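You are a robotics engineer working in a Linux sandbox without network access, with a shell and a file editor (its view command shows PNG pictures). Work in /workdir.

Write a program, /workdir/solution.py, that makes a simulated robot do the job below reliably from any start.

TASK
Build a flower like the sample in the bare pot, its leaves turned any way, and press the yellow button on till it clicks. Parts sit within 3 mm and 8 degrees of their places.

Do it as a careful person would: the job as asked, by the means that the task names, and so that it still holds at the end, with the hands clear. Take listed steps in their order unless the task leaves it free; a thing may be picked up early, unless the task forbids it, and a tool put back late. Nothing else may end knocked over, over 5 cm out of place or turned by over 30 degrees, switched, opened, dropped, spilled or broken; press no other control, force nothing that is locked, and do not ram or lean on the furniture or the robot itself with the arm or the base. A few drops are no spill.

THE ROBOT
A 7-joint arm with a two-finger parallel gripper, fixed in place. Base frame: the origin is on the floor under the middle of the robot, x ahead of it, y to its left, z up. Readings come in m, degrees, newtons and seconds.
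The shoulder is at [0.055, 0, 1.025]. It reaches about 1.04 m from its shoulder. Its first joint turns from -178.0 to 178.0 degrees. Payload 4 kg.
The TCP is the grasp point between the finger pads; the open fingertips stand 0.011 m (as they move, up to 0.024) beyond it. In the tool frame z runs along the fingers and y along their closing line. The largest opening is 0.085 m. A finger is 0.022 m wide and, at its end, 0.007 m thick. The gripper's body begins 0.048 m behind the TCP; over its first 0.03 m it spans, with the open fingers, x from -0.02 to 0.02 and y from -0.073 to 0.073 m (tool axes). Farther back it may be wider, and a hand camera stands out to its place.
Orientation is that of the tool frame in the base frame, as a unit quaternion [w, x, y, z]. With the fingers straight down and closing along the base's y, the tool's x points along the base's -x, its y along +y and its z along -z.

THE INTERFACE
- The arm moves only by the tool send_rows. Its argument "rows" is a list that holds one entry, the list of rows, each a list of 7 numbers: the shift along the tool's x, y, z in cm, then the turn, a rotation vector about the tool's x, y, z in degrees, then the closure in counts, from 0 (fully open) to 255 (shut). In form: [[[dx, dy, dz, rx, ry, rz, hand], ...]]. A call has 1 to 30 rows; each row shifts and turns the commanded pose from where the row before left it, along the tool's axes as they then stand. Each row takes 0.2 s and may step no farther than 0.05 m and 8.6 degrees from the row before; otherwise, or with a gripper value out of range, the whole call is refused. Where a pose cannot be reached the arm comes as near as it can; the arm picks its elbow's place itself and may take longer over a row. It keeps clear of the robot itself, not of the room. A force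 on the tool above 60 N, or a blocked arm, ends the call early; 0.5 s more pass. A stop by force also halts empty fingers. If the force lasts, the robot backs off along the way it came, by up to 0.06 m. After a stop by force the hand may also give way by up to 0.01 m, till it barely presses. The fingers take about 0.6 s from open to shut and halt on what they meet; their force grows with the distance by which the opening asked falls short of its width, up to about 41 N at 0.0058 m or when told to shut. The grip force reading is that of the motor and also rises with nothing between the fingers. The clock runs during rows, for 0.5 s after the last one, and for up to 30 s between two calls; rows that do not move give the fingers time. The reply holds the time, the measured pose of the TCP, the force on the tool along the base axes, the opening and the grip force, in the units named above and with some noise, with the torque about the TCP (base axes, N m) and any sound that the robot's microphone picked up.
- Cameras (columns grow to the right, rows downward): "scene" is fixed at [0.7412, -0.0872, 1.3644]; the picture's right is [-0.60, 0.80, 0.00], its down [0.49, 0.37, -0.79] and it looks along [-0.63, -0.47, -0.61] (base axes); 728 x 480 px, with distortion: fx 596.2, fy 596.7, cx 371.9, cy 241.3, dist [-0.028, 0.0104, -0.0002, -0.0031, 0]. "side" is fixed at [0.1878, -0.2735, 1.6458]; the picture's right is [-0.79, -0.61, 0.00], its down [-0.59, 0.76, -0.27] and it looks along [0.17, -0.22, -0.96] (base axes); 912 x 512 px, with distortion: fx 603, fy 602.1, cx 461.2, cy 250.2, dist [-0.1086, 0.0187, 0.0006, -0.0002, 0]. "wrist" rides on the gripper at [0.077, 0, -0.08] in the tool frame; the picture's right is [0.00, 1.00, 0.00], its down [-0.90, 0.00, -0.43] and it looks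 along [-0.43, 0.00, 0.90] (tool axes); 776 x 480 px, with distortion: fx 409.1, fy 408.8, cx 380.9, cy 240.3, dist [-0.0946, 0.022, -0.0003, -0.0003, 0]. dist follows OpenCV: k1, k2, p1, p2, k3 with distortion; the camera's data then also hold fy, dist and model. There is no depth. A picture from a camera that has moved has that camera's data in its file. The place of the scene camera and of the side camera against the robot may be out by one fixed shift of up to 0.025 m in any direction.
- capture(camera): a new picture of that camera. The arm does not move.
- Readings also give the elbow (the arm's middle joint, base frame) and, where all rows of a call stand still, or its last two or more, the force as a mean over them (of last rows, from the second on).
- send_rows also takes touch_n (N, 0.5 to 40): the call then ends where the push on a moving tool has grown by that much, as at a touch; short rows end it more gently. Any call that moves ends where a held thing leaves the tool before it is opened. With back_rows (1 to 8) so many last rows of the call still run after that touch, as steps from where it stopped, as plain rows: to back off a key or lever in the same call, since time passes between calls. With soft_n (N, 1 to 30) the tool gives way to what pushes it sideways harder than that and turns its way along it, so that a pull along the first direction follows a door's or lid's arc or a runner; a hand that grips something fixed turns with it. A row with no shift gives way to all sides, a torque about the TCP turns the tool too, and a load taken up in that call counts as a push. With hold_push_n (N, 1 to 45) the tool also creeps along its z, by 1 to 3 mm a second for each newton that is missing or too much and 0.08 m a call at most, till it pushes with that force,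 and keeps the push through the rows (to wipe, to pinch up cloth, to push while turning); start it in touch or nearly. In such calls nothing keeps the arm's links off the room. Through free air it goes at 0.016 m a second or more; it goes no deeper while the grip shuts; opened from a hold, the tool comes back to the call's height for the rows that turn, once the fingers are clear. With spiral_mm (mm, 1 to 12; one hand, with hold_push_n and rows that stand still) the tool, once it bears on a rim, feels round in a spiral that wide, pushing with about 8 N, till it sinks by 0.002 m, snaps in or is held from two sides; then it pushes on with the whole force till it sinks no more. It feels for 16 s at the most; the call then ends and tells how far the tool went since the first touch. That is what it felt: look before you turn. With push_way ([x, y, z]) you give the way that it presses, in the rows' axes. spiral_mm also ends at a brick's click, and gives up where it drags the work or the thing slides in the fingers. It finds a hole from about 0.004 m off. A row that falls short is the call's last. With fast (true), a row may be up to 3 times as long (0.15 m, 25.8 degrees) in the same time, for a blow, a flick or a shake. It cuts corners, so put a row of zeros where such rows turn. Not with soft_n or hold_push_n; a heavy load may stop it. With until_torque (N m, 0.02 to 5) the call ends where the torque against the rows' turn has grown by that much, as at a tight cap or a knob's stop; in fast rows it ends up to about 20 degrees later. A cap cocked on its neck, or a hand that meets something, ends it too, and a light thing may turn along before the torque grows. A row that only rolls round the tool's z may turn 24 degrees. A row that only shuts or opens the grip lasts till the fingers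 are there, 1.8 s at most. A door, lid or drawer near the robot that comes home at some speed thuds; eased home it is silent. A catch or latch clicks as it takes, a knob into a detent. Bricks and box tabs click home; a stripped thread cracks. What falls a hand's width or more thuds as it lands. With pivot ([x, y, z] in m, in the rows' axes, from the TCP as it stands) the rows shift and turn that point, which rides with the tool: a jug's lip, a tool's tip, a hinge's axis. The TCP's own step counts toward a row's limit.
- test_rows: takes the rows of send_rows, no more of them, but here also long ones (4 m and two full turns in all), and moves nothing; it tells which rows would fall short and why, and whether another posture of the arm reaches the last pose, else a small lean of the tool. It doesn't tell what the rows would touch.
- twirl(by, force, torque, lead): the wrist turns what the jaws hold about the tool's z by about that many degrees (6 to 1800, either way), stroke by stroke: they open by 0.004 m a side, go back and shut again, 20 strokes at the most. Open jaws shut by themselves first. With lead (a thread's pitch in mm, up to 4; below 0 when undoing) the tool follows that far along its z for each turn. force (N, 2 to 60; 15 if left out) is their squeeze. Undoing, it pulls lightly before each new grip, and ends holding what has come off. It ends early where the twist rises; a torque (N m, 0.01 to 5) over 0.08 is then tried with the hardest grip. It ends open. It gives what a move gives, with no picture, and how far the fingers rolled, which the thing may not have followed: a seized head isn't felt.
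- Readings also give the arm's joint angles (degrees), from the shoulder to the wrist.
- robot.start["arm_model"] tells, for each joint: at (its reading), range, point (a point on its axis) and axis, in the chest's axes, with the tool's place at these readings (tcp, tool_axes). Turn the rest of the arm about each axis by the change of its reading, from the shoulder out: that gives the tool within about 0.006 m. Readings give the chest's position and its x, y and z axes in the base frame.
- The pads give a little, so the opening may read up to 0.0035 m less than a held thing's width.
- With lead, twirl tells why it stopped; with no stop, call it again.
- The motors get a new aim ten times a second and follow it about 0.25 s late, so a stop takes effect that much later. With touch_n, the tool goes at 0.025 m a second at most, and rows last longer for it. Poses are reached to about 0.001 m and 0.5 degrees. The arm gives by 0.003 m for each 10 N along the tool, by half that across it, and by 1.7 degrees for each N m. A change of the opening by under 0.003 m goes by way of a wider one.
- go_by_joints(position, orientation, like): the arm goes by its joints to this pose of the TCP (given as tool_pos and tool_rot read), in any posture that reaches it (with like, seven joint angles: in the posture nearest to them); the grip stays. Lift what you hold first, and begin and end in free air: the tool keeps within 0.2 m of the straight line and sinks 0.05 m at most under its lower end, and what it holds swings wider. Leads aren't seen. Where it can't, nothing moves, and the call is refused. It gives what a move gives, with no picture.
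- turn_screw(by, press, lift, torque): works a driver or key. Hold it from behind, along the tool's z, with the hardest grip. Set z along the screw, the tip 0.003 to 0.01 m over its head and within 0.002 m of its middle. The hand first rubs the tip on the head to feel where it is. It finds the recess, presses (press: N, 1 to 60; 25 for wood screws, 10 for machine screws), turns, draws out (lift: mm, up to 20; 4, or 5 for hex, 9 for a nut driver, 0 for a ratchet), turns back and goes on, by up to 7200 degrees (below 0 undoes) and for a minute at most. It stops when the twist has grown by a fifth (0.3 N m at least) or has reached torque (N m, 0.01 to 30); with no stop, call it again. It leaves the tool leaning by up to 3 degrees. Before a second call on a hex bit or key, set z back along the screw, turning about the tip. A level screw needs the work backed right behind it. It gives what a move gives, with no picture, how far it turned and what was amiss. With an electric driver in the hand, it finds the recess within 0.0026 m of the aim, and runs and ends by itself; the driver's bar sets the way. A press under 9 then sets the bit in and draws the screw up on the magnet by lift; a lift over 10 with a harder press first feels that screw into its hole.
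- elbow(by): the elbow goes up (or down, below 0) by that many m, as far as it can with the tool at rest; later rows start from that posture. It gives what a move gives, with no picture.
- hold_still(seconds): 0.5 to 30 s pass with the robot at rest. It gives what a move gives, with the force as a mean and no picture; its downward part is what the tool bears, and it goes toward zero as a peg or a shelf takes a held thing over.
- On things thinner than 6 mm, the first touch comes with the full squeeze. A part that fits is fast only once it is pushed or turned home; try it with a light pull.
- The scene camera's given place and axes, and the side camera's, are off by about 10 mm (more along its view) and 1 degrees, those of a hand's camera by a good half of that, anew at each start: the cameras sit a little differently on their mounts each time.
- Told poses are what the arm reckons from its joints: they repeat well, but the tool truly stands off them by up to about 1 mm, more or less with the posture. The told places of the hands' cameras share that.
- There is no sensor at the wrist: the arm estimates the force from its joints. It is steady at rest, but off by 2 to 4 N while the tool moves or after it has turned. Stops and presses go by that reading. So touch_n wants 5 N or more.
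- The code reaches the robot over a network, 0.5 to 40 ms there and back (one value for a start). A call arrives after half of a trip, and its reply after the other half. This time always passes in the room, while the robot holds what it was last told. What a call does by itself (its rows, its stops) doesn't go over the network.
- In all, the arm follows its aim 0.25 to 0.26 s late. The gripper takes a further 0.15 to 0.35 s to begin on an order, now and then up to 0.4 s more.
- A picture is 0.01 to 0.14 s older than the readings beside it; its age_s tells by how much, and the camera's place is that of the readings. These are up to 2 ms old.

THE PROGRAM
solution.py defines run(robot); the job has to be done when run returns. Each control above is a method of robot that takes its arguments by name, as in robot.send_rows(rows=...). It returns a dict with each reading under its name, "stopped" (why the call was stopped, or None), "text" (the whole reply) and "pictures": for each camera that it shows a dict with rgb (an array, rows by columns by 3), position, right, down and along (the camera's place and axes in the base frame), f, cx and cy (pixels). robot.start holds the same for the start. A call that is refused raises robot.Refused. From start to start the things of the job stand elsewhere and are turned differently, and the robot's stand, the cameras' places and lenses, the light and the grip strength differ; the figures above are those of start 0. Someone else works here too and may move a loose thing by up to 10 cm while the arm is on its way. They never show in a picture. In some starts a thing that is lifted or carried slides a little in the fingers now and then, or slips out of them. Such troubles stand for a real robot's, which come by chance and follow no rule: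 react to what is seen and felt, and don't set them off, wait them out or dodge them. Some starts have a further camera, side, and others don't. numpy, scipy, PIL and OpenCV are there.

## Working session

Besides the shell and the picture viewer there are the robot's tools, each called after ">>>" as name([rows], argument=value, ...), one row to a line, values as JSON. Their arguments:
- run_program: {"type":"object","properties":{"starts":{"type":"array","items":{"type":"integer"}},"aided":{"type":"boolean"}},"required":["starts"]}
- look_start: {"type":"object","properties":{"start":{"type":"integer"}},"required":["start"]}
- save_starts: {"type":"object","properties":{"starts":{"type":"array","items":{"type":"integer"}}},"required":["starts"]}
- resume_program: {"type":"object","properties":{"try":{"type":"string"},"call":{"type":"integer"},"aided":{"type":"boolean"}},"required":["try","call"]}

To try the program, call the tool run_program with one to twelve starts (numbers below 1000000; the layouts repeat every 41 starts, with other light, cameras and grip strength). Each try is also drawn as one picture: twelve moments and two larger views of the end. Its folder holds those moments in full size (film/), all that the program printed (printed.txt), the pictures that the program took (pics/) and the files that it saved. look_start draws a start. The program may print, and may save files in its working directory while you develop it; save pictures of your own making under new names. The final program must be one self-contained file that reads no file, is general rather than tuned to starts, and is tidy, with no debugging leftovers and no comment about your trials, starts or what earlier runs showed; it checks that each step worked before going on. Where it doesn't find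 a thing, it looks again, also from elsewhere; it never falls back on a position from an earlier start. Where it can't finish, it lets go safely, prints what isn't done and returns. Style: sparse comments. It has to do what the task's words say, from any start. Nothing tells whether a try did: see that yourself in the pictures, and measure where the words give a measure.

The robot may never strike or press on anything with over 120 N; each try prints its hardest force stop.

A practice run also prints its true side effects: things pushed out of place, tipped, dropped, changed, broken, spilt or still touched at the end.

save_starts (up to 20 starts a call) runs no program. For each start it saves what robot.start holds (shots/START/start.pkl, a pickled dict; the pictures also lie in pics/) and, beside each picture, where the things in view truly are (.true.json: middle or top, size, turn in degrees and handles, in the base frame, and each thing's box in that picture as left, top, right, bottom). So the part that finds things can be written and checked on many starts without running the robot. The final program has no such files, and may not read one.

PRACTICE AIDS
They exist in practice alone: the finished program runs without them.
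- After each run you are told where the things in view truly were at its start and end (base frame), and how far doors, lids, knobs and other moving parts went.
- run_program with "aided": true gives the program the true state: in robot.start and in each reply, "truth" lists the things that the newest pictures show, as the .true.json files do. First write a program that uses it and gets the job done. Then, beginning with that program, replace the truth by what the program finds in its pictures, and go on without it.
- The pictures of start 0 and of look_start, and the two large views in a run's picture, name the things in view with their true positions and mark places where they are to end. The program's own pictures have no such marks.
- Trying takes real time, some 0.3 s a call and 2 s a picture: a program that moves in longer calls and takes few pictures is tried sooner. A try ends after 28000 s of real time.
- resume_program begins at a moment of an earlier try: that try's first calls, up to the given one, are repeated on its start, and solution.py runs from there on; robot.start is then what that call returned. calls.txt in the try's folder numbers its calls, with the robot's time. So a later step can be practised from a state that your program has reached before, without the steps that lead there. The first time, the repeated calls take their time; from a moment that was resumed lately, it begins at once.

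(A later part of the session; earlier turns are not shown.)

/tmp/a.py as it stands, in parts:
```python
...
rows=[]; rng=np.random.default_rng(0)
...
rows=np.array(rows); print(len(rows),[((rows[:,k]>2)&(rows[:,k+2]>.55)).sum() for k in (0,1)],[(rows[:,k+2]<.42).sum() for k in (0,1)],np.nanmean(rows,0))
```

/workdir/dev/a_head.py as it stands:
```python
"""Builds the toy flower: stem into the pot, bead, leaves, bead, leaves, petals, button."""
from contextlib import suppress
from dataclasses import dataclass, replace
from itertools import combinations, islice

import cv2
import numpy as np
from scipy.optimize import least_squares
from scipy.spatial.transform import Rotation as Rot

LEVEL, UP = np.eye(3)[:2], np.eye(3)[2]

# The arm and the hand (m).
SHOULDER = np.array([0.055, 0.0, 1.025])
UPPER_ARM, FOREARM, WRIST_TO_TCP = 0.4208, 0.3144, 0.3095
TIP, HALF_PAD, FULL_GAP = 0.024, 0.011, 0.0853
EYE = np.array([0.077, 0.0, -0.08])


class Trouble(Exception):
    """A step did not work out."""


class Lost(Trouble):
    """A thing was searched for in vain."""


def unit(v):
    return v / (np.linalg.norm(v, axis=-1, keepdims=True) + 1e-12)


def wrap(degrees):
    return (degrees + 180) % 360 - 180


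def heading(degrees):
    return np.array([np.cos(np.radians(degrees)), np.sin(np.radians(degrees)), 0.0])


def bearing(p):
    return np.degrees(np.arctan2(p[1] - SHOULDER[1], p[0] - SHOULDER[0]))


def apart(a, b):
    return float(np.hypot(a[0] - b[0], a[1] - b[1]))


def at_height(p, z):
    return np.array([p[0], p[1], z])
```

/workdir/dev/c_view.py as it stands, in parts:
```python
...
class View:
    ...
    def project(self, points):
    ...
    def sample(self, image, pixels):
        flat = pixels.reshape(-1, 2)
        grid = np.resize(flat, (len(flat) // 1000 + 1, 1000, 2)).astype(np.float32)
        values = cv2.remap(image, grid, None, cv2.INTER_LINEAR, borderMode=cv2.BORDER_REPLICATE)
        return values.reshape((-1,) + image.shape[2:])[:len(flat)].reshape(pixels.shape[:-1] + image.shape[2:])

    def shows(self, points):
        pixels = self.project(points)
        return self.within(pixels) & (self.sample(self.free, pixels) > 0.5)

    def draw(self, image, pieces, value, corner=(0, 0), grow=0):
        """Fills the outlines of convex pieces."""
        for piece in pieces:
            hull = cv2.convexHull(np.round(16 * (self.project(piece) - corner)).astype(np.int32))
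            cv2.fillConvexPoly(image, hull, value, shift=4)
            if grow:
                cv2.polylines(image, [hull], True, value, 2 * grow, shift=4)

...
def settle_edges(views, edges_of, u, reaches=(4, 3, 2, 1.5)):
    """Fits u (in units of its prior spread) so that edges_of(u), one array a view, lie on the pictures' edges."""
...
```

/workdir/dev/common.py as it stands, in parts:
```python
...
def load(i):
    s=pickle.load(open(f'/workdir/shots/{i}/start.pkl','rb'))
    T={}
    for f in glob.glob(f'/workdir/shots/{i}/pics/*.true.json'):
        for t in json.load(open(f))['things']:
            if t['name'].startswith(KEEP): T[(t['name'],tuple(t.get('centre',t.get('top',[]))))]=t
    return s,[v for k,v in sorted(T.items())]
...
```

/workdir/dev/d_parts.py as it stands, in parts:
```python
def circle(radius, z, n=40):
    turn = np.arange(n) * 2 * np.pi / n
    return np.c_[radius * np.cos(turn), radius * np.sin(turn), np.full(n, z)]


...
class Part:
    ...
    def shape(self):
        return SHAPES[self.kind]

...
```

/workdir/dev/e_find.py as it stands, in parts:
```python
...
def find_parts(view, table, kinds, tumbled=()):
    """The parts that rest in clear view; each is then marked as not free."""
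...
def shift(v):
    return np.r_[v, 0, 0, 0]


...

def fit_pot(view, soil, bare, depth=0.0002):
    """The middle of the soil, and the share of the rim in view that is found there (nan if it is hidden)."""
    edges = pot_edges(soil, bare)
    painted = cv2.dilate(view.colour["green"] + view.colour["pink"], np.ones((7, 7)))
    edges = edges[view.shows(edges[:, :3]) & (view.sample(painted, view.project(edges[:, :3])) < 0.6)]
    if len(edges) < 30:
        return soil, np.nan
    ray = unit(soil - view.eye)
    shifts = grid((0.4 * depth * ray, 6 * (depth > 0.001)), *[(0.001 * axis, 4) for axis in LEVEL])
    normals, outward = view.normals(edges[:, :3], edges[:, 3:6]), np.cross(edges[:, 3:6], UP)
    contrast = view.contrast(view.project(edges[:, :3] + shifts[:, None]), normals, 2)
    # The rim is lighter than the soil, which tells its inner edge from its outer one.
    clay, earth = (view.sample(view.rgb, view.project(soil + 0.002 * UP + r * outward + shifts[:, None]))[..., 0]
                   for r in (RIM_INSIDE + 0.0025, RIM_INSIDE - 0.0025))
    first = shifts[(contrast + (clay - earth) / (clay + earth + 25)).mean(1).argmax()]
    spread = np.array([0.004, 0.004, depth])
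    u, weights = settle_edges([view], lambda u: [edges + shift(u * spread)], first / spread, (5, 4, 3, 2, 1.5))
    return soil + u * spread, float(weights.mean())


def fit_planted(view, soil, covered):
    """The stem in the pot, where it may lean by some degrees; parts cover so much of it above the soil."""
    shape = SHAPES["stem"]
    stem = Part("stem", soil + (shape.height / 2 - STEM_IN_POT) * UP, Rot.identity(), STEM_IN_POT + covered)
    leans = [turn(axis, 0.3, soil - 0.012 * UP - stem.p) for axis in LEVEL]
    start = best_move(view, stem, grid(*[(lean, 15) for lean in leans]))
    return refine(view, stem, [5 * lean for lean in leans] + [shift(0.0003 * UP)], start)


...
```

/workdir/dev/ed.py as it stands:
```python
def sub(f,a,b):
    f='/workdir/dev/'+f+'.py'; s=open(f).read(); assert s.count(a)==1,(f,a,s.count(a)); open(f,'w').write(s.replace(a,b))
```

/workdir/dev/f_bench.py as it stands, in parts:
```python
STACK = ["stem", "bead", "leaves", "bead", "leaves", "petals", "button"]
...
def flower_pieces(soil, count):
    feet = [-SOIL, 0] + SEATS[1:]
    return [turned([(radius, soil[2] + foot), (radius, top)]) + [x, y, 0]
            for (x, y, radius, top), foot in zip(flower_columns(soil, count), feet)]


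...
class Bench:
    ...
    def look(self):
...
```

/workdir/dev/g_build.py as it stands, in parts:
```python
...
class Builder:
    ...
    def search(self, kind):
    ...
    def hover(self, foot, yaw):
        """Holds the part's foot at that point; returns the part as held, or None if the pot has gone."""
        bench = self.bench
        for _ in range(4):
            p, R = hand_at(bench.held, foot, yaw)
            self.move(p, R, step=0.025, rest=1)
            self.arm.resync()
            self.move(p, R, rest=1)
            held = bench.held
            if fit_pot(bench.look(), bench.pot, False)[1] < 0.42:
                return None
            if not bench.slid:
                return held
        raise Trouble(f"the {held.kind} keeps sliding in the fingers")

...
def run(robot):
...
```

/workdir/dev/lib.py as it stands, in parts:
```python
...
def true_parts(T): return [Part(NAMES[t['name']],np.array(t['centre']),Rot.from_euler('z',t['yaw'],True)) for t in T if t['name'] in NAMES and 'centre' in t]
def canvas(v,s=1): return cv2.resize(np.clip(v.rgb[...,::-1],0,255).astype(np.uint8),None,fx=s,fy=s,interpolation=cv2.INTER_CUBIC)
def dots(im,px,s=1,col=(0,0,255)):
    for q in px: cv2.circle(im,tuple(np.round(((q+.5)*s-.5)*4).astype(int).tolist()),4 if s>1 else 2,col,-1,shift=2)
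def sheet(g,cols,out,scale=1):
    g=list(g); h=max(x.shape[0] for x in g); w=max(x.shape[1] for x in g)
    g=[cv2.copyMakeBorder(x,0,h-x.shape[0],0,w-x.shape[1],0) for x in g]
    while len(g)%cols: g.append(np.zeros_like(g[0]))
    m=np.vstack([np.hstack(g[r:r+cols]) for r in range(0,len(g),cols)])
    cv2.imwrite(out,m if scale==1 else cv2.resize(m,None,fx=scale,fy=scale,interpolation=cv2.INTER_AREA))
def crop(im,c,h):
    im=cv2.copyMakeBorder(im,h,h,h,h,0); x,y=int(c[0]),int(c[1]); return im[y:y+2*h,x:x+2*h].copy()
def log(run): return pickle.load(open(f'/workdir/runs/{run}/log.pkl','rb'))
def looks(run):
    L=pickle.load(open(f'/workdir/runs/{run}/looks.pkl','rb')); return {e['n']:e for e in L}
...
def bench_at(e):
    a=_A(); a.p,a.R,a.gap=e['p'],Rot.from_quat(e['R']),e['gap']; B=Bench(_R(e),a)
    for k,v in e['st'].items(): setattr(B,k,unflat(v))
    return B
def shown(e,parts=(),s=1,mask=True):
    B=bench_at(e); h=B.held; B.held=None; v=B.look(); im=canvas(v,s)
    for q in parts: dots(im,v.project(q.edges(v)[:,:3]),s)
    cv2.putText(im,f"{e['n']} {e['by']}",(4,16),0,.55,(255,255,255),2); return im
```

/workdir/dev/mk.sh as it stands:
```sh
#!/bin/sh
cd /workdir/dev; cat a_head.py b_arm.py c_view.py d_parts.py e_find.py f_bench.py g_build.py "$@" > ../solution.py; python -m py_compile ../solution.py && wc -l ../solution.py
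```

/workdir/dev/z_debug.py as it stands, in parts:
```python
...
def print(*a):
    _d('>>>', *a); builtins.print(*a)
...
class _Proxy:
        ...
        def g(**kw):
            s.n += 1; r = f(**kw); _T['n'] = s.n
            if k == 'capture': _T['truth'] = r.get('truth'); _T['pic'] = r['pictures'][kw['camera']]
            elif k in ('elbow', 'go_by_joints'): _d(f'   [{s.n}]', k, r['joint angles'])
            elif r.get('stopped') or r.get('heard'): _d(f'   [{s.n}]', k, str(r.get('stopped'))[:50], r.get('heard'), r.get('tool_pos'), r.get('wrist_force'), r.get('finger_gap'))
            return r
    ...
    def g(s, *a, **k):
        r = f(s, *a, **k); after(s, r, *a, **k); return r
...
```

```bash
cd /workdir; python - <<'E'
s=open('/workdir/dev/e_find.py').read()
a=s.index('def fit_pot(');b=s.index('def fit_planted(')
open('/workdir/dev/old_fit_pot.txt','w').write(s[a:b].replace('def fit_pot','def old_fit_pot'))
exec(open('/workdir/dev/ed.py').read())
sub('e_find','''    spread = np.array([0.004, 0.004, depth])
    u, weights = settle_edges([view], lambda u: [edges + shift(u * spread)], first / spread, (5, 4, 3, 2, 1.5))
    return soil + u * spread, float(weights.mean())
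''','''    spread, swell = np.array([0.004, 0.004, depth]), np.pad(0.0003 * outward, ((0, 0), (0, 3)))
    u, weights = settle_edges([view], lambda u: [edges + shift(u[:3] * spread) + (1 + u[3]) * swell],
                              np.r_[first / spread, 0], (5, 4, 3, 2, 1.5))
    return soil + u[:3] * spread, float(weights.mean())
''')
E
cat > dev/t_m3.py <<'E'
exec(open('/workdir/dev/lib.py').read()); exec(open('/workdir/dev/old_fit_pot.txt').read())
from multiprocessing import Pool
def one(run):
    rng=np.random.default_rng(1); rows=[]
    try: L=looks(run)
    except Exception: return rows
    for e in L.values():
        if e['by'] not in ('aim','hover','is_on'): continue
        B=bench_at(e); t=[t for t in e['truth'] or [] if t['name']=='flower pot']
        if not t or apart(t[0]['centre'],B.pot)>0.005: continue
        try: v=B.look()
        except Trouble: continue
        bare=e['by']=='aim' and not B.built; off=B.pot+rng.uniform(.012,.06)*heading(rng.uniform(0,360))
        r=[]
        for f in (old_fit_pot,fit_pot):
            s,sh=f(v,B.pot,bare); s2,sh2=f(v,off,bare); r+=[sh,1e3*apart(s,B.hole),sh2 if apart(s2,B.pot)>0.004 else np.nan]
        rows.append((e['by'],B.built,run,e['n'],r))
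    return rows
runs=[f.split('/')[-2] for f in sorted(glob.glob('/workdir/runs/0[23][2-7]_*/looks.pkl')) if not re.search('02[45]',f)] if (re:=__import__('re')) else 0
with Pool(2) as P: R=sum(P.map(one,runs),[])
pickle.dump(R,open('/tmp/m3.pkl','wb')); print(len(runs),len(R))
np.set_printoptions(precision=2,suppress=True)
for by in ('aim','hover','is_on'):
    for name,sel in (('bare',[0]),('1-3',[1,2,3]),('4-5',[4,5]),('6',[6])):
        A=np.array([r[4] for r in R if r[0]==by and r[1] in sel])
        if len(A):
            print(by,name,len(A),'nan',np.isnan(A[:,0]).sum())
            for k,tag in ((0,'old'),(3,'new')):
                ok=A[:,k]>0.6
                print('   ',tag,'share',np.nanpercentile(A[:,k],[0,5,50]),'err',np.nanpercentile(A[ok,k+1],[50,95,100]) if ok.any() else '','false',np.nanpercentile(A[:,k+2],[50,95,100]))
E
OMP_NUM_THREADS=1 timeout 560 python dev/t_m3.py 2>&1 | grep -v Warn
```

```text
25 832
aim bare 64 nan 0
    old share [0.49 0.56 0.81] err [ 0.32  0.85 12.55] false [0.14 0.19 0.21]
    new share [0.69 0.76 0.9 ] err [ 0.22  0.8  12.57] false [0.15 0.18 0.24]
aim 1-3 259 nan 35
    old share [0.45 0.7  0.85] err [  0.44   7.63 100.25] false [0.16 0.33 0.41]
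    new share [0.61 0.83 0.91] err [  0.4    5.36 100.29] false [0.15 0.32 0.42]
aim 4-5 102 nan 7
    old share [0.49 0.68 0.85] err [ 0.38 12.51 30.5 ] false [0.13 0.26 0.41]
    new share [0.77 0.81 0.91] err [ 0.39  9.5  30.01] false [0.13 0.26 0.48]
aim 6 57 nan 50
    old share [0.18 0.23 0.83] err [ 0.37 25.06 30.09] false [0.15 0.27 0.29]
    new share [0.2  0.24 0.84] err [ 0.55 24.8  29.77] false [0.14 0.26 0.29]
hover bare 25 nan 0
    old share [0.51 0.62 0.79] err [0.21 0.42 0.53] false [0.09 0.16 0.17]
    new share [0.8  0.81 0.87] err [0.36 0.63 0.73] false [0.1  0.15 0.18]
hover 1-3 79 nan 0
    old share [0.63 0.69 0.85] err [0.28 0.65 0.83] false [0.13 0.28 0.36]
    new share [0.78 0.83 0.88] err [0.36 0.64 0.84] false [0.13 0.26 0.33]
hover 4-5 48 nan 17
    old share [0.51 0.71 0.85] err [0.19 0.56 0.85] false [0.23 0.32 0.34]
    new share [0.8  0.81 0.88] err [0.38 0.69 0.85] false [0.22 0.32 0.42]
hover 6 27 nan 9
    old share [0.65 0.66 0.86] err [0.24 0.89 1.05] false [0.13 0.19 0.22]
    new share [0.61 0.77 0.87] err [0.31 0.65 0.85] false [0.13 0.22 0.23]
is_on bare 25 nan 0
    old share [0.49 0.68 0.8 ] err [0.2  0.56 0.56] false [0.13 0.19 0.2 ]
    new share [0.8  0.8  0.86] err [0.34 0.67 0.69] false [0.13 0.19 0.2 ]
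is_on 1-3 74 nan 0
    old share [0.44 0.7  0.84] err [0.26 0.66 0.87] false [0.15 0.26 0.31]
    new share [0.79 0.83 0.9 ] err [0.37 0.73 0.86] false [0.15 0.29 0.35]
is_on 4-5 48 nan 15
    old share [0.48 0.74 0.85] err [0.27 0.88 1.07] false [0.13 0.25 0.28]
    new share [0.8  0.83 0.88] err [0.38 0.74 1.12] false [0.12 0.23 0.27]
is_on 6 24 nan 5
    old share [0.58 0.59 0.7 ] err [0.39 0.89 1.06] false [0.14 0.31 0.33]
    new share [0.59 0.61 0.72] err [0.43 0.65 0.8 ] false [0.15 0.31 0.39]
```

```bash
cd /workdir; sed -i 's/if fit_pot(bench.look(), bench.pot, False)\[1\] < 0.42:/if fit_pot(bench.look(), bench.pot, False)[1] < 0.5:/' dev/g_build.py; grep -n "bench.pot, False" dev/g_build.py; for r in runs/028_* runs/029_* runs/030_*; do echo "$(wc -l < $r/calls.txt) $(ls $r/pics/*wrist.png | wc -l) ${r#runs/} $(grep -c Trying $r/printed.txt)"; done | sort -n | awk '{printf "%s/%s %s t%s; ", $1,$2,$3,$4}'; echo; head -5 runs/030_start125/calls.txt
```

```text
391:            if fit_pot(bench.look(), bench.pot, False)[1] < 0.5:
183/55 030_start132 t0; 185/55 028_start100 t0; 185/55 029_start112 t0; 185/71 030_start127 t0; 186/55 028_start102 t0; 186/55 029_start117 t0; 187/55 029_start116 t0; 188/55 029_start119 t0; 188/55 030_start126 t0; 188/56 028_start106 t0; 188/56 030_start130 t0; 189/55 028_start109 t0; 189/55 028_start110 t0; 189/56 029_start123 t0; 189/56 030_start135 t0; 190/55 028_start104 t0; 190/55 029_start113 t0; 190/55 029_start121 t0; 190/56 028_start108 t0; 190/70 030_start129 t0; 191/56 029_start115 t0; 192/55 028_start107 t0; 192/56 029_start118 t0; 192/56 030_start128 t0; 193/56 028_start111 t0; 193/58 029_start120 t0; 194/57 030_start124 t0; 196/58 028_start103 t0; 200/57 030_start134 t0; 201/61 028_start101 t0; 202/58 029_start122 t0; 203/58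 030_start131 t1; 204/61 030_start133 t0; 205/58 029_start114 t1; 206/60 028_start105 t1; 227/70 030_start125 t0; 
1 1.2 s elbow
2 2.4 s elbow
3 7.9 s send_rows
4 8.0 s capture
5 9.7 s send_rows
```

```bash
cd /workdir; dev/mk.sh z_debug.py
```

```text
1507 ../solution.py
```

>>> run_program(starts=[125,133,101,122,129], aided=true)

```text
start 125: the program ran to its end; ended at 239 s after 192 calls; force stops 0; side effects: none; picture: runs/033_start125/film.png
truly, at the start (base frame, m): flower pot middle [0.641, 0.154, 0.788], turned 29.0 degrees; flower stem middle [0.507, 0.267, 0.833], turned -16.0 degrees; stem bead middle [0.416, 0.089, 0.773], turned -87.0 degrees; leaf pair middle [0.433, 0.188, 0.766], turned -29.0 degrees; stem bead middle [0.809, -0.037, 0.773], turned -1.0 degrees; leaf pair middle [0.356, 0.141, 0.766], turned -74.0 degrees; petal ring middle [0.673, -0.129, 0.766], turned -130.0 degrees; flower button middle [0.614, -0.026, 0.769], turned -124.0 degrees; sample flower middle [0.722, 0.043, 0.843], turned -45.0 degrees
truly, at the end (base frame, m): flower pot middle [0.641, 0.154, 0.788], turned 29.0 degrees; flower stem middle [0.642, 0.154, 0.851], turned -33.0 degrees; stem bead middle [0.641, 0.154, 0.829], turned -33.0 degrees; leaf pair middle [0.641, 0.155, 0.887], turned 14.0 degrees; stem bead middle [0.642, 0.154, 0.868], turned -20.0 degrees; leaf pair middle [0.642, 0.154, 0.848], turned -164.0 degrees; petal ring middle [0.642, 0.155, 0.9], turned -103.0 degrees; flower button middle [0.642, 0.154, 0.917], turned -76.0 degrees; sample flower middle [0.722, 0.043, 0.843], turned -45.0 degrees; flat paintbrush middle [0.654, 0.306, 0.772], turned 45.0 degrees; drying block middle [0.507, 0.267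, 0.774], turned -16.0 degrees; silver bottle flip lid middle [0.814, 0.418, 0.872], turned to -0.0 degrees (shut 0.0, open 150.0); paint cap middle [0.814, 0.418, 0.861], turned -135.0 degrees; clay flower middle [0.755, 0.375, 0.789], turned -135.0 degrees; clay heart middle [0.643, 0.409, 0.774], turned -135.0 degrees; silver paint bottle middle [0.814, 0.418, 0.819], turned -135.0 degrees
truly, parts that move: right table drawer slides from 0 (shut) to 330 (open) mm: 0 at the start, 0 to 0 on the way, 0 at the end; silver bottle flip lid turns from 0 (shut) to 150 (open) degrees: -0 at the start, -0 to -0 on the way, -0 at the end
The flower is built and the button clicked.

start 133: the program ran to its end; ended at 231 s after 197 calls; force stops 0; side effects: none; picture: runs/033_start133/film.png
truly, at the start (base frame, m): flower pot middle [0.316, -0.276, 0.788], turned 179.0 degrees; flower stem middle [0.419, -0.327, 0.833], turned -82.0 degrees; stem bead middle [0.492, -0.346, 0.773], turned 5.0 degrees; leaf pair middle [0.328, -0.495, 0.766], turned -102.0 degrees; stem bead middle [0.317, -0.616, 0.773], turned 110.0 degrees; leaf pair middle [0.402, -0.219, 0.766], turned 86.0 degrees; petal ring middle [0.342, -0.737, 0.766], turned 163.0 degrees; flower button middle [0.417, -0.48, 0.769], turned -84.0 degrees; drying block middle [0.419, -0.327, 0.774], turned -82.0 degrees
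truly, at the end (base frame, m): flower pot middle [0.316, -0.276, 0.788], turned 179.0 degrees; flower stem middle [0.316, -0.275, 0.851], turned -98.0 degrees; stem bead middle [0.316, -0.275, 0.868], turned -20.0 degrees; leaf pair middle [0.316, -0.276, 0.848], turned -37.0 degrees; stem bead middle [0.316, -0.275, 0.829], turned 136.0 degrees; leaf pair middle [0.316, -0.276, 0.887], turned 152.0 degrees; petal ring middle [0.316, -0.275, 0.9], turned -159.0 degrees; flower button middle [0.316, -0.275, 0.917], turned -76.0 degrees; drying block middle [0.419, -0.327, 0.774], turned -82.0 degrees; flat paintbrush middle [0.629, -0.397, 0.772], turned 0.0 degrees
truly, parts that move: silver bottle flip lid turns from 0 (shut) to 150 (open) degrees: -0 at the start, -0 to -0 on the way, -0 at the end
The flower is built and the button clicked.

start 101: the program ran to its end; ended at 239 s after 199 calls; force stops 0; side effects: none; picture: runs/033_start101/film.png
truly, at the start (base frame, m): flower pot middle [0.454, -0.431, 0.788], turned -107.0 degrees; flower stem middle [0.499, -0.322, 0.833], turned -94.0 degrees; stem bead middle [0.4, -0.297, 0.773], turned 97.0 degrees; leaf pair middle [0.321, -0.272, 0.766], turned -134.0 degrees; stem bead middle [0.292, -0.64, 0.773], turned 102.0 degrees; leaf pair middle [0.378, -0.588, 0.766], turned 52.0 degrees; petal ring middle [0.465, -0.725, 0.766], turned -8.0 degrees; flower button middle [0.318, -0.482, 0.769], turned 114.0 degrees; drying block middle [0.499, -0.322, 0.774], turned -94.0 degrees; sample flower middle [0.502, -0.609, 0.843], turned -99.0 degrees
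truly, at the end (base frame, m): flower pot middle [0.454, -0.431, 0.788], turned -107.0 degrees; flower stem middle [0.454, -0.431, 0.851], turned -100.0 degrees; stem bead middle [0.455, -0.431, 0.868], turned 61.0 degrees; leaf pair middle [0.455, -0.431, 0.848], turned 133.0 degrees; stem bead middle [0.455, -0.431, 0.829], turned 95.0 degrees; leaf pair middle [0.454, -0.43, 0.887], turned 65.0 degrees; petal ring middle [0.454, -0.431, 0.9], turned -15.0 degrees; flower button middle [0.454, -0.431, 0.917], turned 99.0 degrees; sample flower middle [0.502, -0.609, 0.843], turned -99.0 degrees; drying block middle [0.499, -0.322, 0.774], turned -94.0 degrees; flat paintbrush middle [0.628, -0.397, 0.772], turned 0.0 degrees; clay heart middle [0.694, -0.316, 0.774], turned 180.0 degrees; clay flower middle [0.749, -0.419, 0.789], turned 180.0 degrees; silver bottle flip lid middle [0.82, -0.43, 0.872], turned to -0.0 degrees (shut 0.0, open 150.0); paint cap middle [0.821, -0.431, 0.861], turned 180.0 degrees; silver paint bottle middle [0.821, -0.431, 0.819], turned 180.0 degrees
truly, parts that move: silver bottle flip lid turns from 0 (shut) to 150 (open) degrees: -0 at the start, -0 to -0 on the way, -0 at the end
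The flower is built and the button clicked.

start 122: the program ran to its end; ended at 238 s after 192 calls; force stops 0; side effects: none; picture: runs/033_start122/film.png
truly, at the start (base frame, m): flower pot middle [0.622, 0.073, 0.788], turned -1.0 degrees; flower stem middle [0.541, 0.201, 0.833], turned -39.0 degrees; stem bead middle [0.62, -0.067, 0.773], turned -58.0 degrees; leaf pair middle [0.448, 0.182, 0.766], turned 140.0 degrees; stem bead middle [0.466, 0.099, 0.773], turned 67.0 degrees; leaf pair middle [0.445, 0.052, 0.766], turned 130.0 degrees; petal ring middle [0.742, -0.159, 0.766], turned -26.0 degrees; flower button middle [0.532, 0.013, 0.769], turned -57.0 degrees
truly, at the end (base frame, m): flower pot middle [0.622, 0.073, 0.788], turned -1.0 degrees; flower stem middle [0.621, 0.073, 0.851], turned -54.0 degrees; stem bead middle [0.621, 0.072, 0.829], turned -65.0 degrees; leaf pair middle [0.621, 0.072, 0.848], turned 160.0 degrees; stem bead middle [0.622, 0.073, 0.868], turned 41.0 degrees; leaf pair middle [0.622, 0.073, 0.887], turned -172.0 degrees; petal ring middle [0.622, 0.073, 0.9], turned -5.0 degrees; flower button middle [0.622, 0.073, 0.917], turned -131.0 degrees; sample flower middle [0.791, -0.022, 0.843], turned -74.0 degrees; drying block middle [0.541, 0.201, 0.774], turned -39.0 degrees; flat paintbrush middle [0.725, 0.235, 0.772], turned 45.0 degrees; clay heart middle [0.714, 0.338, 0.774], turned -135.0 degrees; clay flower middle [0.826, 0.305, 0.789], turned -135.0 degrees; silver bottle flip lid middle [0.884, 0.347, 0.872], turned to -0.0 degrees (shut 0.0, open 150.0); paint cap middle [0.885, 0.347, 0.861], turned -135.0 degrees; silver paint bottle middle [0.885, 0.347, 0.819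], turned -135.0 degrees
truly, parts that move: right table drawer slides from 0 (shut) to 330 (open) mm: 0 at the start, 0 to 0 on the way, 0 at the end; silver bottle flip lid turns from 0 (shut) to 150 (open) degrees: -0 at the start, -0 to -0 on the way, -0 at the end
The flower is built and the button clicked.

start 129: the program ran to its end; ended at 293 s after 228 calls; force stops 0; side effects: none; picture: runs/033_start129/film.png
truly, at the start (base frame, m): flower pot middle [0.49, -0.384, 0.788], turned -83.0 degrees; flower stem middle [0.504, -0.19, 0.833], turned -81.0 degrees; stem bead middle [0.502, -0.468, 0.773], turned 9.0 degrees; leaf pair middle [0.442, -0.092, 0.766], turned 18.0 degrees; stem bead middle [0.364, -0.466, 0.773], turned -175.0 degrees; leaf pair middle [0.348, -0.356, 0.766], turned -175.0 degrees; petal ring middle [0.375, -0.614, 0.766], turned -26.0 degrees; flower button middle [0.373, -0.178, 0.769], turned 114.0 degrees
truly, at the end (base frame, m): flower pot middle [0.49, -0.384, 0.788], turned -83.0 degrees; flower stem middle [0.49, -0.384, 0.851], turned -98.0 degrees; stem bead middle [0.491, -0.384, 0.868], turned -107.0 degrees; leaf pair middle [0.491, -0.384, 0.887], turned -42.0 degrees; stem bead middle [0.49, -0.384, 0.829], turned -178.0 degrees; leaf pair middle [0.491, -0.384, 0.848], turned 138.0 degrees; petal ring middle [0.491, -0.384, 0.9], turned -5.0 degrees; flower button middle [0.491, -0.384, 0.917], turned 41.0 degrees; sample flower middle [0.51, -0.556, 0.843], turned -101.0 degrees; flat paintbrush middle [0.629, -0.297, 0.772], turned 0.0 degrees; drying block middle [0.504, -0.19, 0.774], turned -81.0 degrees; silver bottle flip lid middle [0.821, -0.33, 0.872], turned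 to -0.0 degrees (shut 0.0, open 150.0); clay flower middle [0.749, -0.319, 0.789], turned -180.0 degrees; clay heart middle [0.694, -0.216, 0.774], turned 180.0 degrees; paint cap middle [0.821, -0.33, 0.861], turned 180.0 degrees; silver paint bottle middle [0.821, -0.33, 0.819], turned 180.0 degrees
truly, parts that move: right table drawer slides from 0 (shut) to 330 (open) mm: 0 at the start, 0 to 0 on the way, 0 at the end; silver bottle flip lid turns from 0 (shut) to 150 (open) degrees: -0 at the start, -0 to -0 on the way, -0 at the end; raw sienna bottle flip lid turns from 0 (shut) to 150 (open) degrees: 0 at the start, 0 to 0 on the way, 0 at the end
Trying again: the petals slipped out of the fingers.
The flower is built and the button clicked.
```

```bash
cd /workdir; for s in 125 133 101 122 129; do echo "--- $s"; grep -v "elbow" runs/033_start$s/dbg.txt | cut -c1-150 | grep ">>>\|mouth False\|hover None\|confirm.*None\|crown\|SLID\|cal \|misfit\|cpu\|survey"; grep score_next runs/033_start$s/dbg.txt | awk '{printf "%s %s; ", $3,$4}'; echo; done; sed -n '/== petals/,$p' runs/033_start129/dbg.txt | cut -c1-170 | head -30
```

```text
--- 125
  misfit 0.76 9
[26] cal [3.6, -4.2, 2.2] [0.26 0.12 0.56] [642.4, 155.1, 815.7] err [1.4, 1.1, -0.3] tilt 0
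[29] survey [('petals', 0.91), ('stem', 0.96), ('leaves', 0.98), ('bead', 0.84), ('leaves', 0.95), ('button', 1.04), ('bead', 0.86)] [0.72383898 0.044
  [192] crown 0.99 [-0.2, -0.3, 0.0] true [1.0, 0.0, 129.0]
>>> The flower is built and the button clicked.
cpu 34 calls 192
stem 0.99; bead 0.69; leaves 0.82; bead 0.87; leaves 0.79; petals 0.90; button 0.99; 
--- 133
  misfit 0.71 9
[25] cal [0.9, 0.9, -2.8] [-0.14  0.03  0.07] [316.5, -275.4, 815.9] err [0.5, 0.6, -0.1] tilt 0
[38] survey [('petals', 0.94), ('bead', 0.89), ('leaves', 1.07), ('button', 0.84), ('stem', 1.07), ('leaves', 0.93), ('bead', 0.92), ('button', 0.8), 
  [197] crown 0.84 [-0.7, 0.7, 0.0] true [0.0, 1.0, 129.0]
>>> The flower is built and the button clicked.
cpu 29 calls 197
stem 1.03; bead 0.69; leaves 0.88; bead 0.64; leaves 0.80; petals 0.98; button 0.85; 
--- 101
  misfit 0.59 9
[25] cal [2.6, 0.2, -6.0] [ 0.07 -0.32  0.04] [454.2, -431.3, 815.9] err [0.2, -0.3, -0.1] tilt 0
[38] survey [('leaves', 1.02), ('bead', 0.98), ('petals', 0.92), ('button', 1.11), ('bead', 0.94), ('leaves', 0.97), ('stem', 0.87)] [ 0.50291848 -0.6
  [199] crown 0.82 [-0.3, 0.9, 0.0] true [0.0, 0.0, 129.0]
>>> The flower is built and the button clicked.
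cpu 36 calls 199
stem 1.01; bead 0.68; leaves 0.81; bead 0.61; bead 0.71; leaves 0.81; petals 0.82; button 0.80; 
--- 122
  misfit 0.67 9
[28] cal [3.5, -2.6, -12.2] [-0.34  0.59  0.59] [622.7, 72.4, 815.8] err [0.7, -0.6, -0.2] tilt 0
[31] survey [('bead', 0.94), ('stem', 1.0), ('leaves', 0.95), ('bead', 0.93), ('leaves', 0.99), ('petals', 0.95), ('button', 1.08)] [ 0.79327786 -0.02
  [192] crown 1.03 [-0.7, 0.1, 0.0] true [0.0, 0.0, 129.0]
>>> The flower is built and the button clicked.
cpu 38 calls 192
stem 1.05; bead 0.71; leaves 0.83; bead 0.65; leaves 0.75; petals 1.00; button 0.99; 
--- 129
  misfit 0.77 9
[27] cal [8.4, -4.2, -3.9] [-0.23 -0.6  -0.72] [491.6, -386.0, 815.3] err [1.6, -2.0, -0.7] tilt 0
[30] survey [('button', 1.06), ('bead', 0.92), ('bead', 0.96), ('leaves', 1.07), ('stem', 1.0), ('petals', 0.98), ('leaves', 0.98)] [ 0.51254483 -0.55
  [35] confirm bead None
>>> Trying again: the petals slipped out of the fingers.
  [228] crown 1.11 [-0.4, 0.7, 0.0] true [1.0, 0.0, 129.0]
>>> The flower is built and the button clicked.
cpu 51 calls 228
stem 1.00; bead 0.64; leaves 0.84; bead 0.63; leaves 0.74; petals 0.93; button 1.06; 
[172] == petals grasp [-63.  20.   0.] r 0.69 J [-54.5, 51.4, 16.3, 75.0, -21.7, 36.2, 15.4]
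  [173] lower off [0.6, 0.1, 1.4] F [-0.8, 1.6, 3.1]
  [174] shut 0.0266 29.7
>>> Trying again: the petals slipped out of the fingers.
  [183] confirm petals 1.08 at [374.3, -614.9, 765.9] moved 0.8  err [0.3, -0.9, -0.1] tilt 0
  [186] confirm petals 0.88 at [373.7, -614.9, 766.1] moved 0.6  err [-0.3, -0.9, 0.1] tilt 0
[186] == petals grasp [-63.  20.   0.] r 0.69 J [-54.9, 51.3, 16.3, 75.2, -22.3, 36.3, 16.4]
  [187] lower off [0.4, 0.1, 1.3] F [0.1, -1.2, 2.2]
  [188] shut 0.0266 30.0
  [192] held 0.83 foot [-8.1, 0.1, 30.5] pitch 20.7  err [0.7, -0.8, 1.0] tilt 0
  [194] held 0.79 foot [-8.5, 0.4, 30.5] pitch 20.4  err [0.7, -1.0, 1.0] tilt 1
  [194] mouth ([-0.8, -0.1, 100.0], 'err [1.3, -1.8, -0.6] tilt 0')
  [197] held 0.83 foot [-8.0, 0.2, 30.5] pitch 20.5  err [0.3, -1.9, 0.3] tilt 0
  [197] hover off [0.4, 0.1, 0.2]
  [198] lower off [0.5, 0.5, 0.0] F [0.8, -0.9, -0.8]
  [199] lower off [-0.1, 0.6, 1.2] F [-0.7, 0.6, 1.2]
  [203] score_next petals 0.93
  [205] confirm button 1.05 at [374.1, -179.6, 768.3] moved 1.2  err [1.1, -1.6, -0.7] tilt 0
  [208] confirm button 0.88 at [373.5, -179.5, 768.4] moved 0.6  err [0.5, -1.5, -0.6] tilt 0
[208] == button grasp [31. 10.  0.] r 0.37 J [-43.5, 26.6, -6.9, 124.6, -14.8, 26.0, 81.4]
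  [209] lower off [-0.0, 0.0, -0.1] F [1.1, -0.2, 0.5]
  [210] shut 0.0255 29.8
  [214] held 0.94 foot [-4.6, -0.1, 26.3] pitch 10.3  err [0.5, -0.8, 0.0] tilt 0
  [216] held 1.00 foot [-4.7, 0.2, 26.3] pitch 10.3  err [0.5, -1.0, -0.1] tilt 0
  [216] mouth ([0.3, 0.1, 100.0], 'err [1.3, -1.8, -0.6] tilt 0')
  [219] held 1.04 foot [-4.9, 0.2, 26.2] pitch 10.3  err [0.0, -1.2, -0.9] tilt 0
  [219] hover off [-0.4, -0.7, 0.7]
   [220] send_rows None snap [0.492, -0.3859, 0.9339] [-0.3, -1.0, 4.8] 0.0255
  [220] lower off [0.4, -0.4, 2.8] F [-0.3, -1.0, 4.8]
  [226] score_next button 1.06
```

```bash
cd /workdir; grep survey runs/033_start133/dbg.txt; cat > dev/t_m.py <<'E'
exec(open('/workdir/dev/lib.py').read())
L=looks('033_start133'); ns=sorted(L); g=[]; last=None
for i,n in enumerate(ns):
    B=bench_at(L[n]); s=[(q.kind,q.p[:2].round(3).tolist(),round(q.score,2)) for q in B.loose if q.kind=='button']
    key=[(a,np.round(b,2).tolist()) for a,b,c in s]
    if key!=last: print(n,L[n]['by'],B.built,s,None if B.sample is None else B.sample.round(3),len(B.loose)); 
    if key!=last and len(s)>1 and len(g)<2: g.append(shown(L[ns[i-1]],[q for q in B.loose]))
    last=key
sheet(g,2,'/workdir/view/m133.png')
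E
python dev/t_m.py
```

```text
[38] survey [('petals', 0.94), ('bead', 0.89), ('leaves', 1.07), ('button', 0.84), ('stem', 1.07), ('leaves', 0.93), ('bead', 0.92), ('button', 0.8), ('button', 0.82)] [ 0.47948978 -0.65826878  0.8159057 ]
3 view_from 0 [] None 0
28 view_from 0 [('button', [0.417, -0.479], 0.86), ('button', [0.504, -0.345], 0.8)] None 6
30 view_from 0 [('button', [0.418, -0.481], 0.83)] None 6
32 view_from 0 [('button', [0.84, 0.009], 0.8), ('button', [0.882, -0.047], 0.82), ('button', [0.416, -0.48], 0.85)] None 8
38 view_from 0 [('button', [0.418, -0.48], 0.85), ('button', [0.84, 0.009], 0.8), ('button', [0.882, -0.047], 0.82)] None 8
177 confirm 6 [('button', [0.84, 0.009], 0.8), ('button', [0.882, -0.047], 0.82), ('button', [0.418, -0.48], 0.86)] [ 0.479 -0.656  0.816] 3
183 aim 6 [('button', [0.84, 0.009], 0.8), ('button', [0.882, -0.047], 0.82)] [ 0.479 -0.656  0.816] 2
```

View /workdir/view/m133.png

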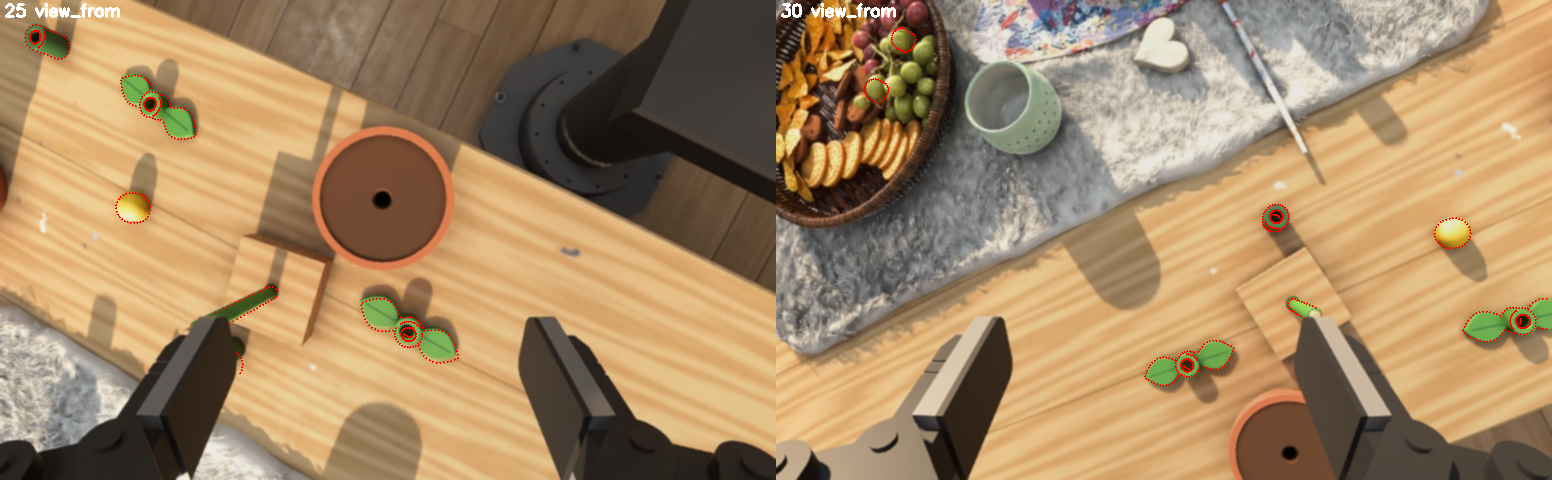

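```bash
cd /workdir; cat > dev/t_false.py <<'E'
exec(open('/workdir/dev/lib.py').read())
from multiprocessing import Pool
def one(run):
    rows=[]
    try: L=looks(run)
    except Exception: return rows
    es=[e for e in L.values() if e['by']=='view_from' and e['st']['pot'] is not None]
    es=es[:24]+[e for e in L.values() if e['by']=='confirm'][::4]+[e for e in L.values() if e['by']=='aim'][:1]
    for e in es:
        B=bench_at(e)
        try: v=B.look()
        except Trouble: continue
        free=v.free.copy()
        for soil,count in ((B.pot,B.built),(B.sample,7)):
            if soil is not None: v.draw(v.free,flower_pieces(soil,count),0,grow=3)
        masked=v.free.copy()
        T=true_parts(e['truth'] or [])
        for q in find_parts(v,B.table,set(STACK),{'bead','stem'} if run[:3]=='031' else ()):
            true=any(t.kind==q.kind and np.linalg.norm(t.p-q.p)<0.012 for t in T)
            r0=0.049 if q.sunk else q.shape.span
            P=np.vstack([at_height(q.p,B.table)+circle(r0+d,0) for d in (0.006,0.012,0.02)]); P=P[v.shows(P)]
            rgb=v.sample(v.rgb,v.project(P)) if len(P) else np.zeros((0,3))
            im=canvas(v); dots(im,v.project(P)[::3]) if len(P) else 0
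            rows.append(dict(run=run,n=e['n'],kind=q.kind,true=true,score=q.score,p=q.p,lying=q.lying,rgb=rgb,im=crop(im,v.project(q.p),60),dpot=apart(q.p,B.pot)))
    return rows
runs=[f.split('/')[-2] for f in sorted(glob.glob('/workdir/runs/0[23]*/looks.pkl'))]
runs=[r for r in runs if int(r[:3])>=20]
print(len(runs))
with Pool(2) as P: R=sum(P.map(one,runs,1),[])
pickle.dump(R,open('/workdir/dev/false.pkl','wb')); print(len(R),sum(not r['true'] for r in R))
E
OMP_NUM_THREADS=1 timeout 570 python dev/t_false.py 2>&1 | tail -5
```

```text
41
1508 59
```

```bash
cd /workdir; cat > dev/t_false2.py <<'E'
exec(open('/workdir/dev/lib.py').read())
R=pickle.load(open('/workdir/dev/false.pkl','rb')); np.set_printoptions(precision=2,suppress=True)
def ch(rgb):
    l=np.log(rgb+8); return l[:,0]-l[:,1], l[:,2]-l[:,1]
M=np.array([[np.median(c) for c in ch(r['rgb'])] for r in R if r['true'] and len(r['rgb'])>10])
print('median red',np.percentile(M[:,0],[0,1,5,50,95,99,100]),'blue',np.percentile(M[:,1],[0,1,5,50,95,99,100]))
def wood(r):
    if not len(r['rgb']): return np.nan
    red,blue=ch(r['rgb']); return ((red>0.06)&(red<0.42)&(blue<-0.17)&(blue>-0.75)).mean()
for r in R: r['w']=wood(r)
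T=[r for r in R if r['true']]; F=[r for r in R if not r['true']]
print('true wood',np.nanpercentile([r['w'] for r in T],[0,0.5,1,5,50]),'n',np.percentile([len(r['rgb']) for r in T],[0,1,5]), 'max dpot',max(r['dpot'] for r in T))
g=[]
for r in sorted(F,key=lambda r:-r['w'])+sorted(T,key=lambda r:r['w'])[:13]:
    im=cv2.resize(r['im'],None,fx=1.3,fy=1.3); c=(0,255,0) if r['true'] else (255,255,255)
    cv2.putText(im,f"{r['kind'][:4]} s{r['score']:.2f} w{r['w']:.2f}",(2,13),0,.42,(0,0,0),3); cv2.putText(im,f"{r['kind'][:4]} s{r['score']:.2f} w{r['w']:.2f}",(2,13),0,.42,c,1)
    cv2.putText(im,f"{r['run'][1:3]}/{r['run'][9:]} {r['n']} d{r['dpot']:.2f}",(2,150),0,.42,(0,0,0),3); cv2.putText(im,f"{r['run'][1:3]}/{r['run'][9:]} {r['n']} d{r['dpot']:.2f}",(2,150),0,.42,c,1); g.append(im)
sheet(g,12,'/workdir/view/false.png')
E
python dev/t_false2.py
```

```text
median red [0.07 0.09 0.11 0.21 0.26 0.28 0.3 ] blue [-0.45 -0.43 -0.41 -0.35 -0.26 -0.24 -0.22]
true wood [0.53 0.71 0.79 0.91 1.  ] n [40. 62. 76.] max dpot 0.524810955540926
```

View /workdir/view/false.png

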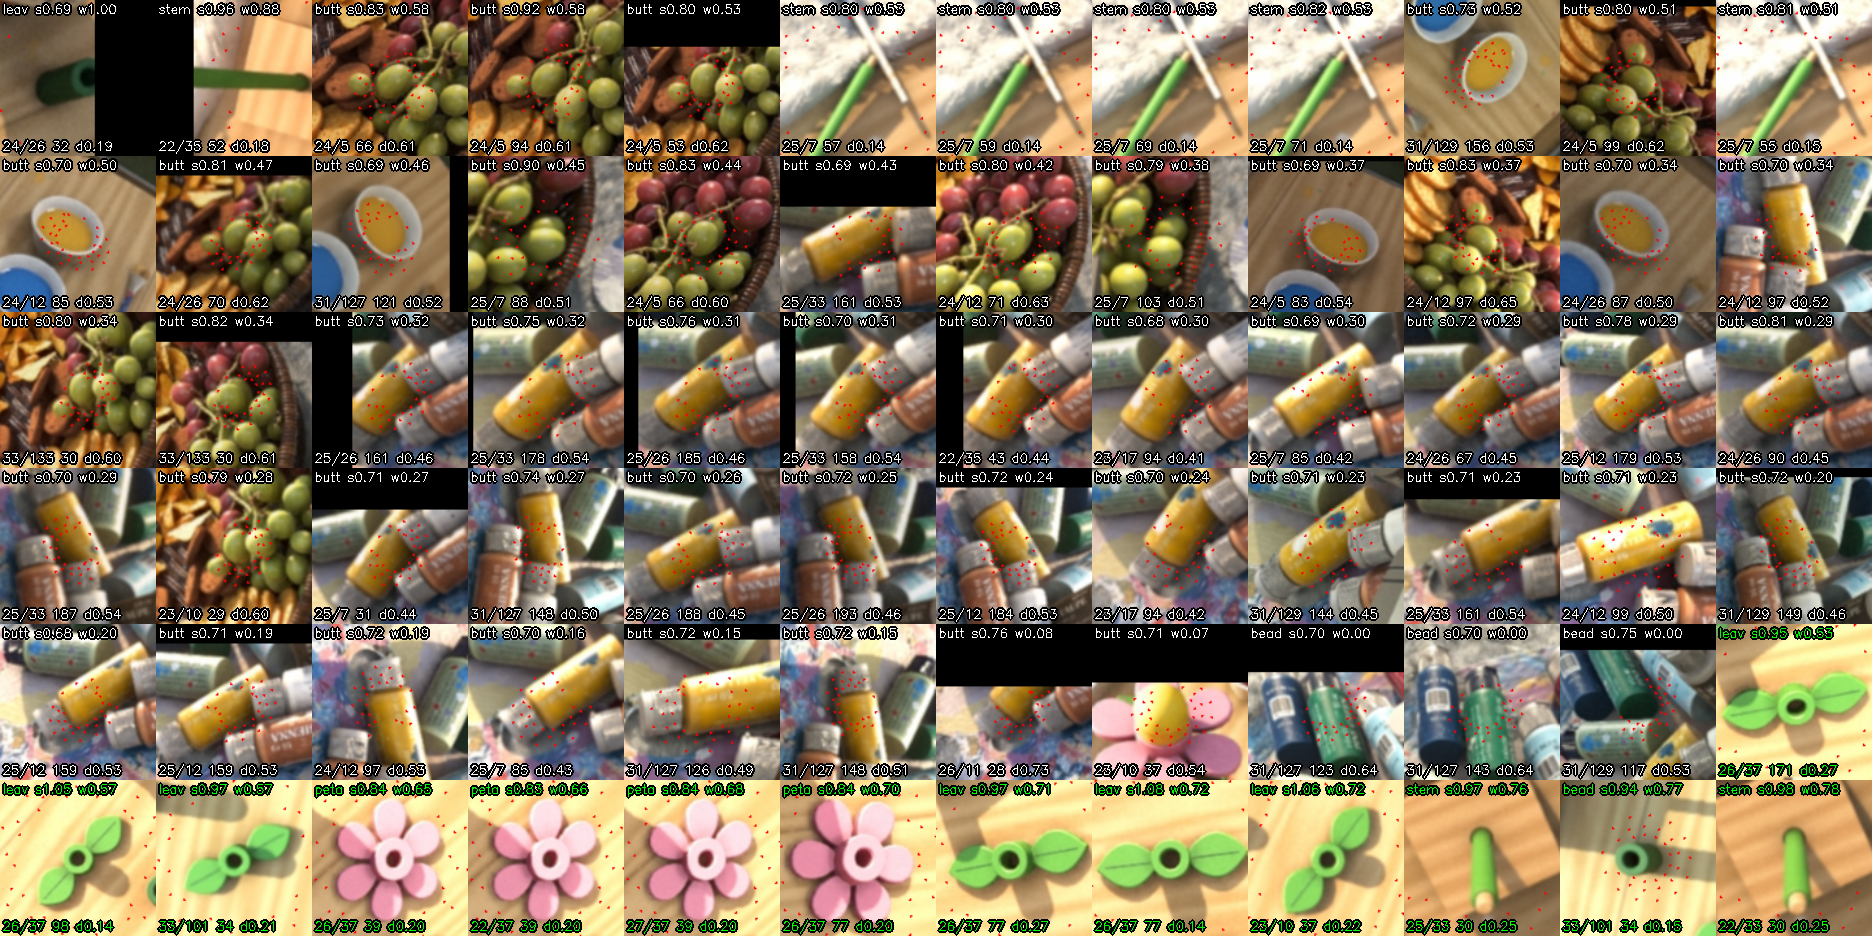

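```bash
cd /workdir; cat > dev/t_false3.py <<'E'
exec(open('/workdir/dev/lib.py').read())
from itertools import product
R=pickle.load(open('/workdir/dev/false.pkl','rb')); np.set_printoptions(precision=2,suppress=True)
R=[r for r in R if r['kind'] in ('bead','button')]; t=np.array([r['true'] for r in R]); print(t.sum(),(~t).sum())
C=[(lambda l:(l[:,0]-l[:,1],l[:,2]-l[:,1],l[:,1]))(np.log(r['rgb']+8)) for r in R]
A=np.hstack([np.array(c) for c,k in zip(C,t) if k]); print('red',np.percentile(A[0],[.5,2,50,98,99.5]),'blue',np.percentile(A[1],[.5,2,50,98,99.5]),'g',np.exp(np.percentile(A[2],[.5,2,50,98,99.5]))-8)
res=[]
for r0,r1,b0,b1 in product((-.02,.02,.05),(.33,.37,.42),(-.5,-.55,-.6),(-.08,-.12,-.16)):
    w=np.array([((a>r0)&(a<r1)&(b>b0)&(b<b1)).mean() for a,b,_ in C]); res.append((round(w[t].min()-w[~t].max(),2),r0,r1,b0,b1,np.percentile(w[t],[0,1]),np.sort(w[~t])[-4:]))
for x in sorted(res,key=lambda x:-x[0])[:8]: print(x)
for tol in (.08,.1,.12,.15):
    w=np.array([((np.hypot(a-np.median(a),b-np.median(b))<tol)&(a>0)&(b<-.12)&(b>-.55)).mean() for a,b,_ in C]); print('uniform',tol,np.percentile(w[t],[0,1,5]),np.sort(w[~t])[-4:])
E
python dev/t_false3.py
```

```text
657 52
red [0.06 0.08 0.2  0.3  0.32] blue [-0.49 -0.46 -0.34 -0.23 -0.2 ] g [ 76.31  84.44 151.01 218.56 231.5 ]
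(np.float64(0.35), -0.02, 0.33, -0.55, -0.16, array([0.83, 0.96]), array([0.37, 0.43, 0.46, 0.49]))
(np.float64(0.35), -0.02, 0.33, -0.6, -0.16, array([0.83, 0.96]), array([0.41, 0.44, 0.46, 0.49]))
(np.float64(0.35), -0.02, 0.37, -0.55, -0.16, array([0.83, 0.97]), array([0.4 , 0.43, 0.46, 0.49]))
(np.float64(0.35), -0.02, 0.37, -0.6, -0.16, array([0.83, 0.97]), array([0.44, 0.45, 0.46, 0.49]))
(np.float64(0.35), -0.02, 0.42, -0.55, -0.16, array([0.83, 0.97]), array([0.42, 0.43, 0.46, 0.49]))
(np.float64(0.35), -0.02, 0.42, -0.6, -0.16, array([0.83, 0.97]), array([0.44, 0.46, 0.46, 0.49]))
(np.float64(0.35), 0.02, 0.33, -0.55, -0.16, array([0.83, 0.95]), array([0.37, 0.43, 0.46, 0.49]))
(np.float64(0.35), 0.02, 0.33, -0.6, -0.16, array([0.83, 0.95]), array([0.41, 0.44, 0.46, 0.49]))
uniform 0.08 [0.36 0.59 0.65] [0.3  0.3  0.37 0.38]
uniform 0.1 [0.53 0.71 0.78] [0.33 0.34 0.4  0.42]
uniform 0.12 [0.74 0.79 0.86] [0.36 0.39 0.4  0.45]
uniform 0.15 [0.8  0.89 0.92] [0.4  0.41 0.43 0.46]
```

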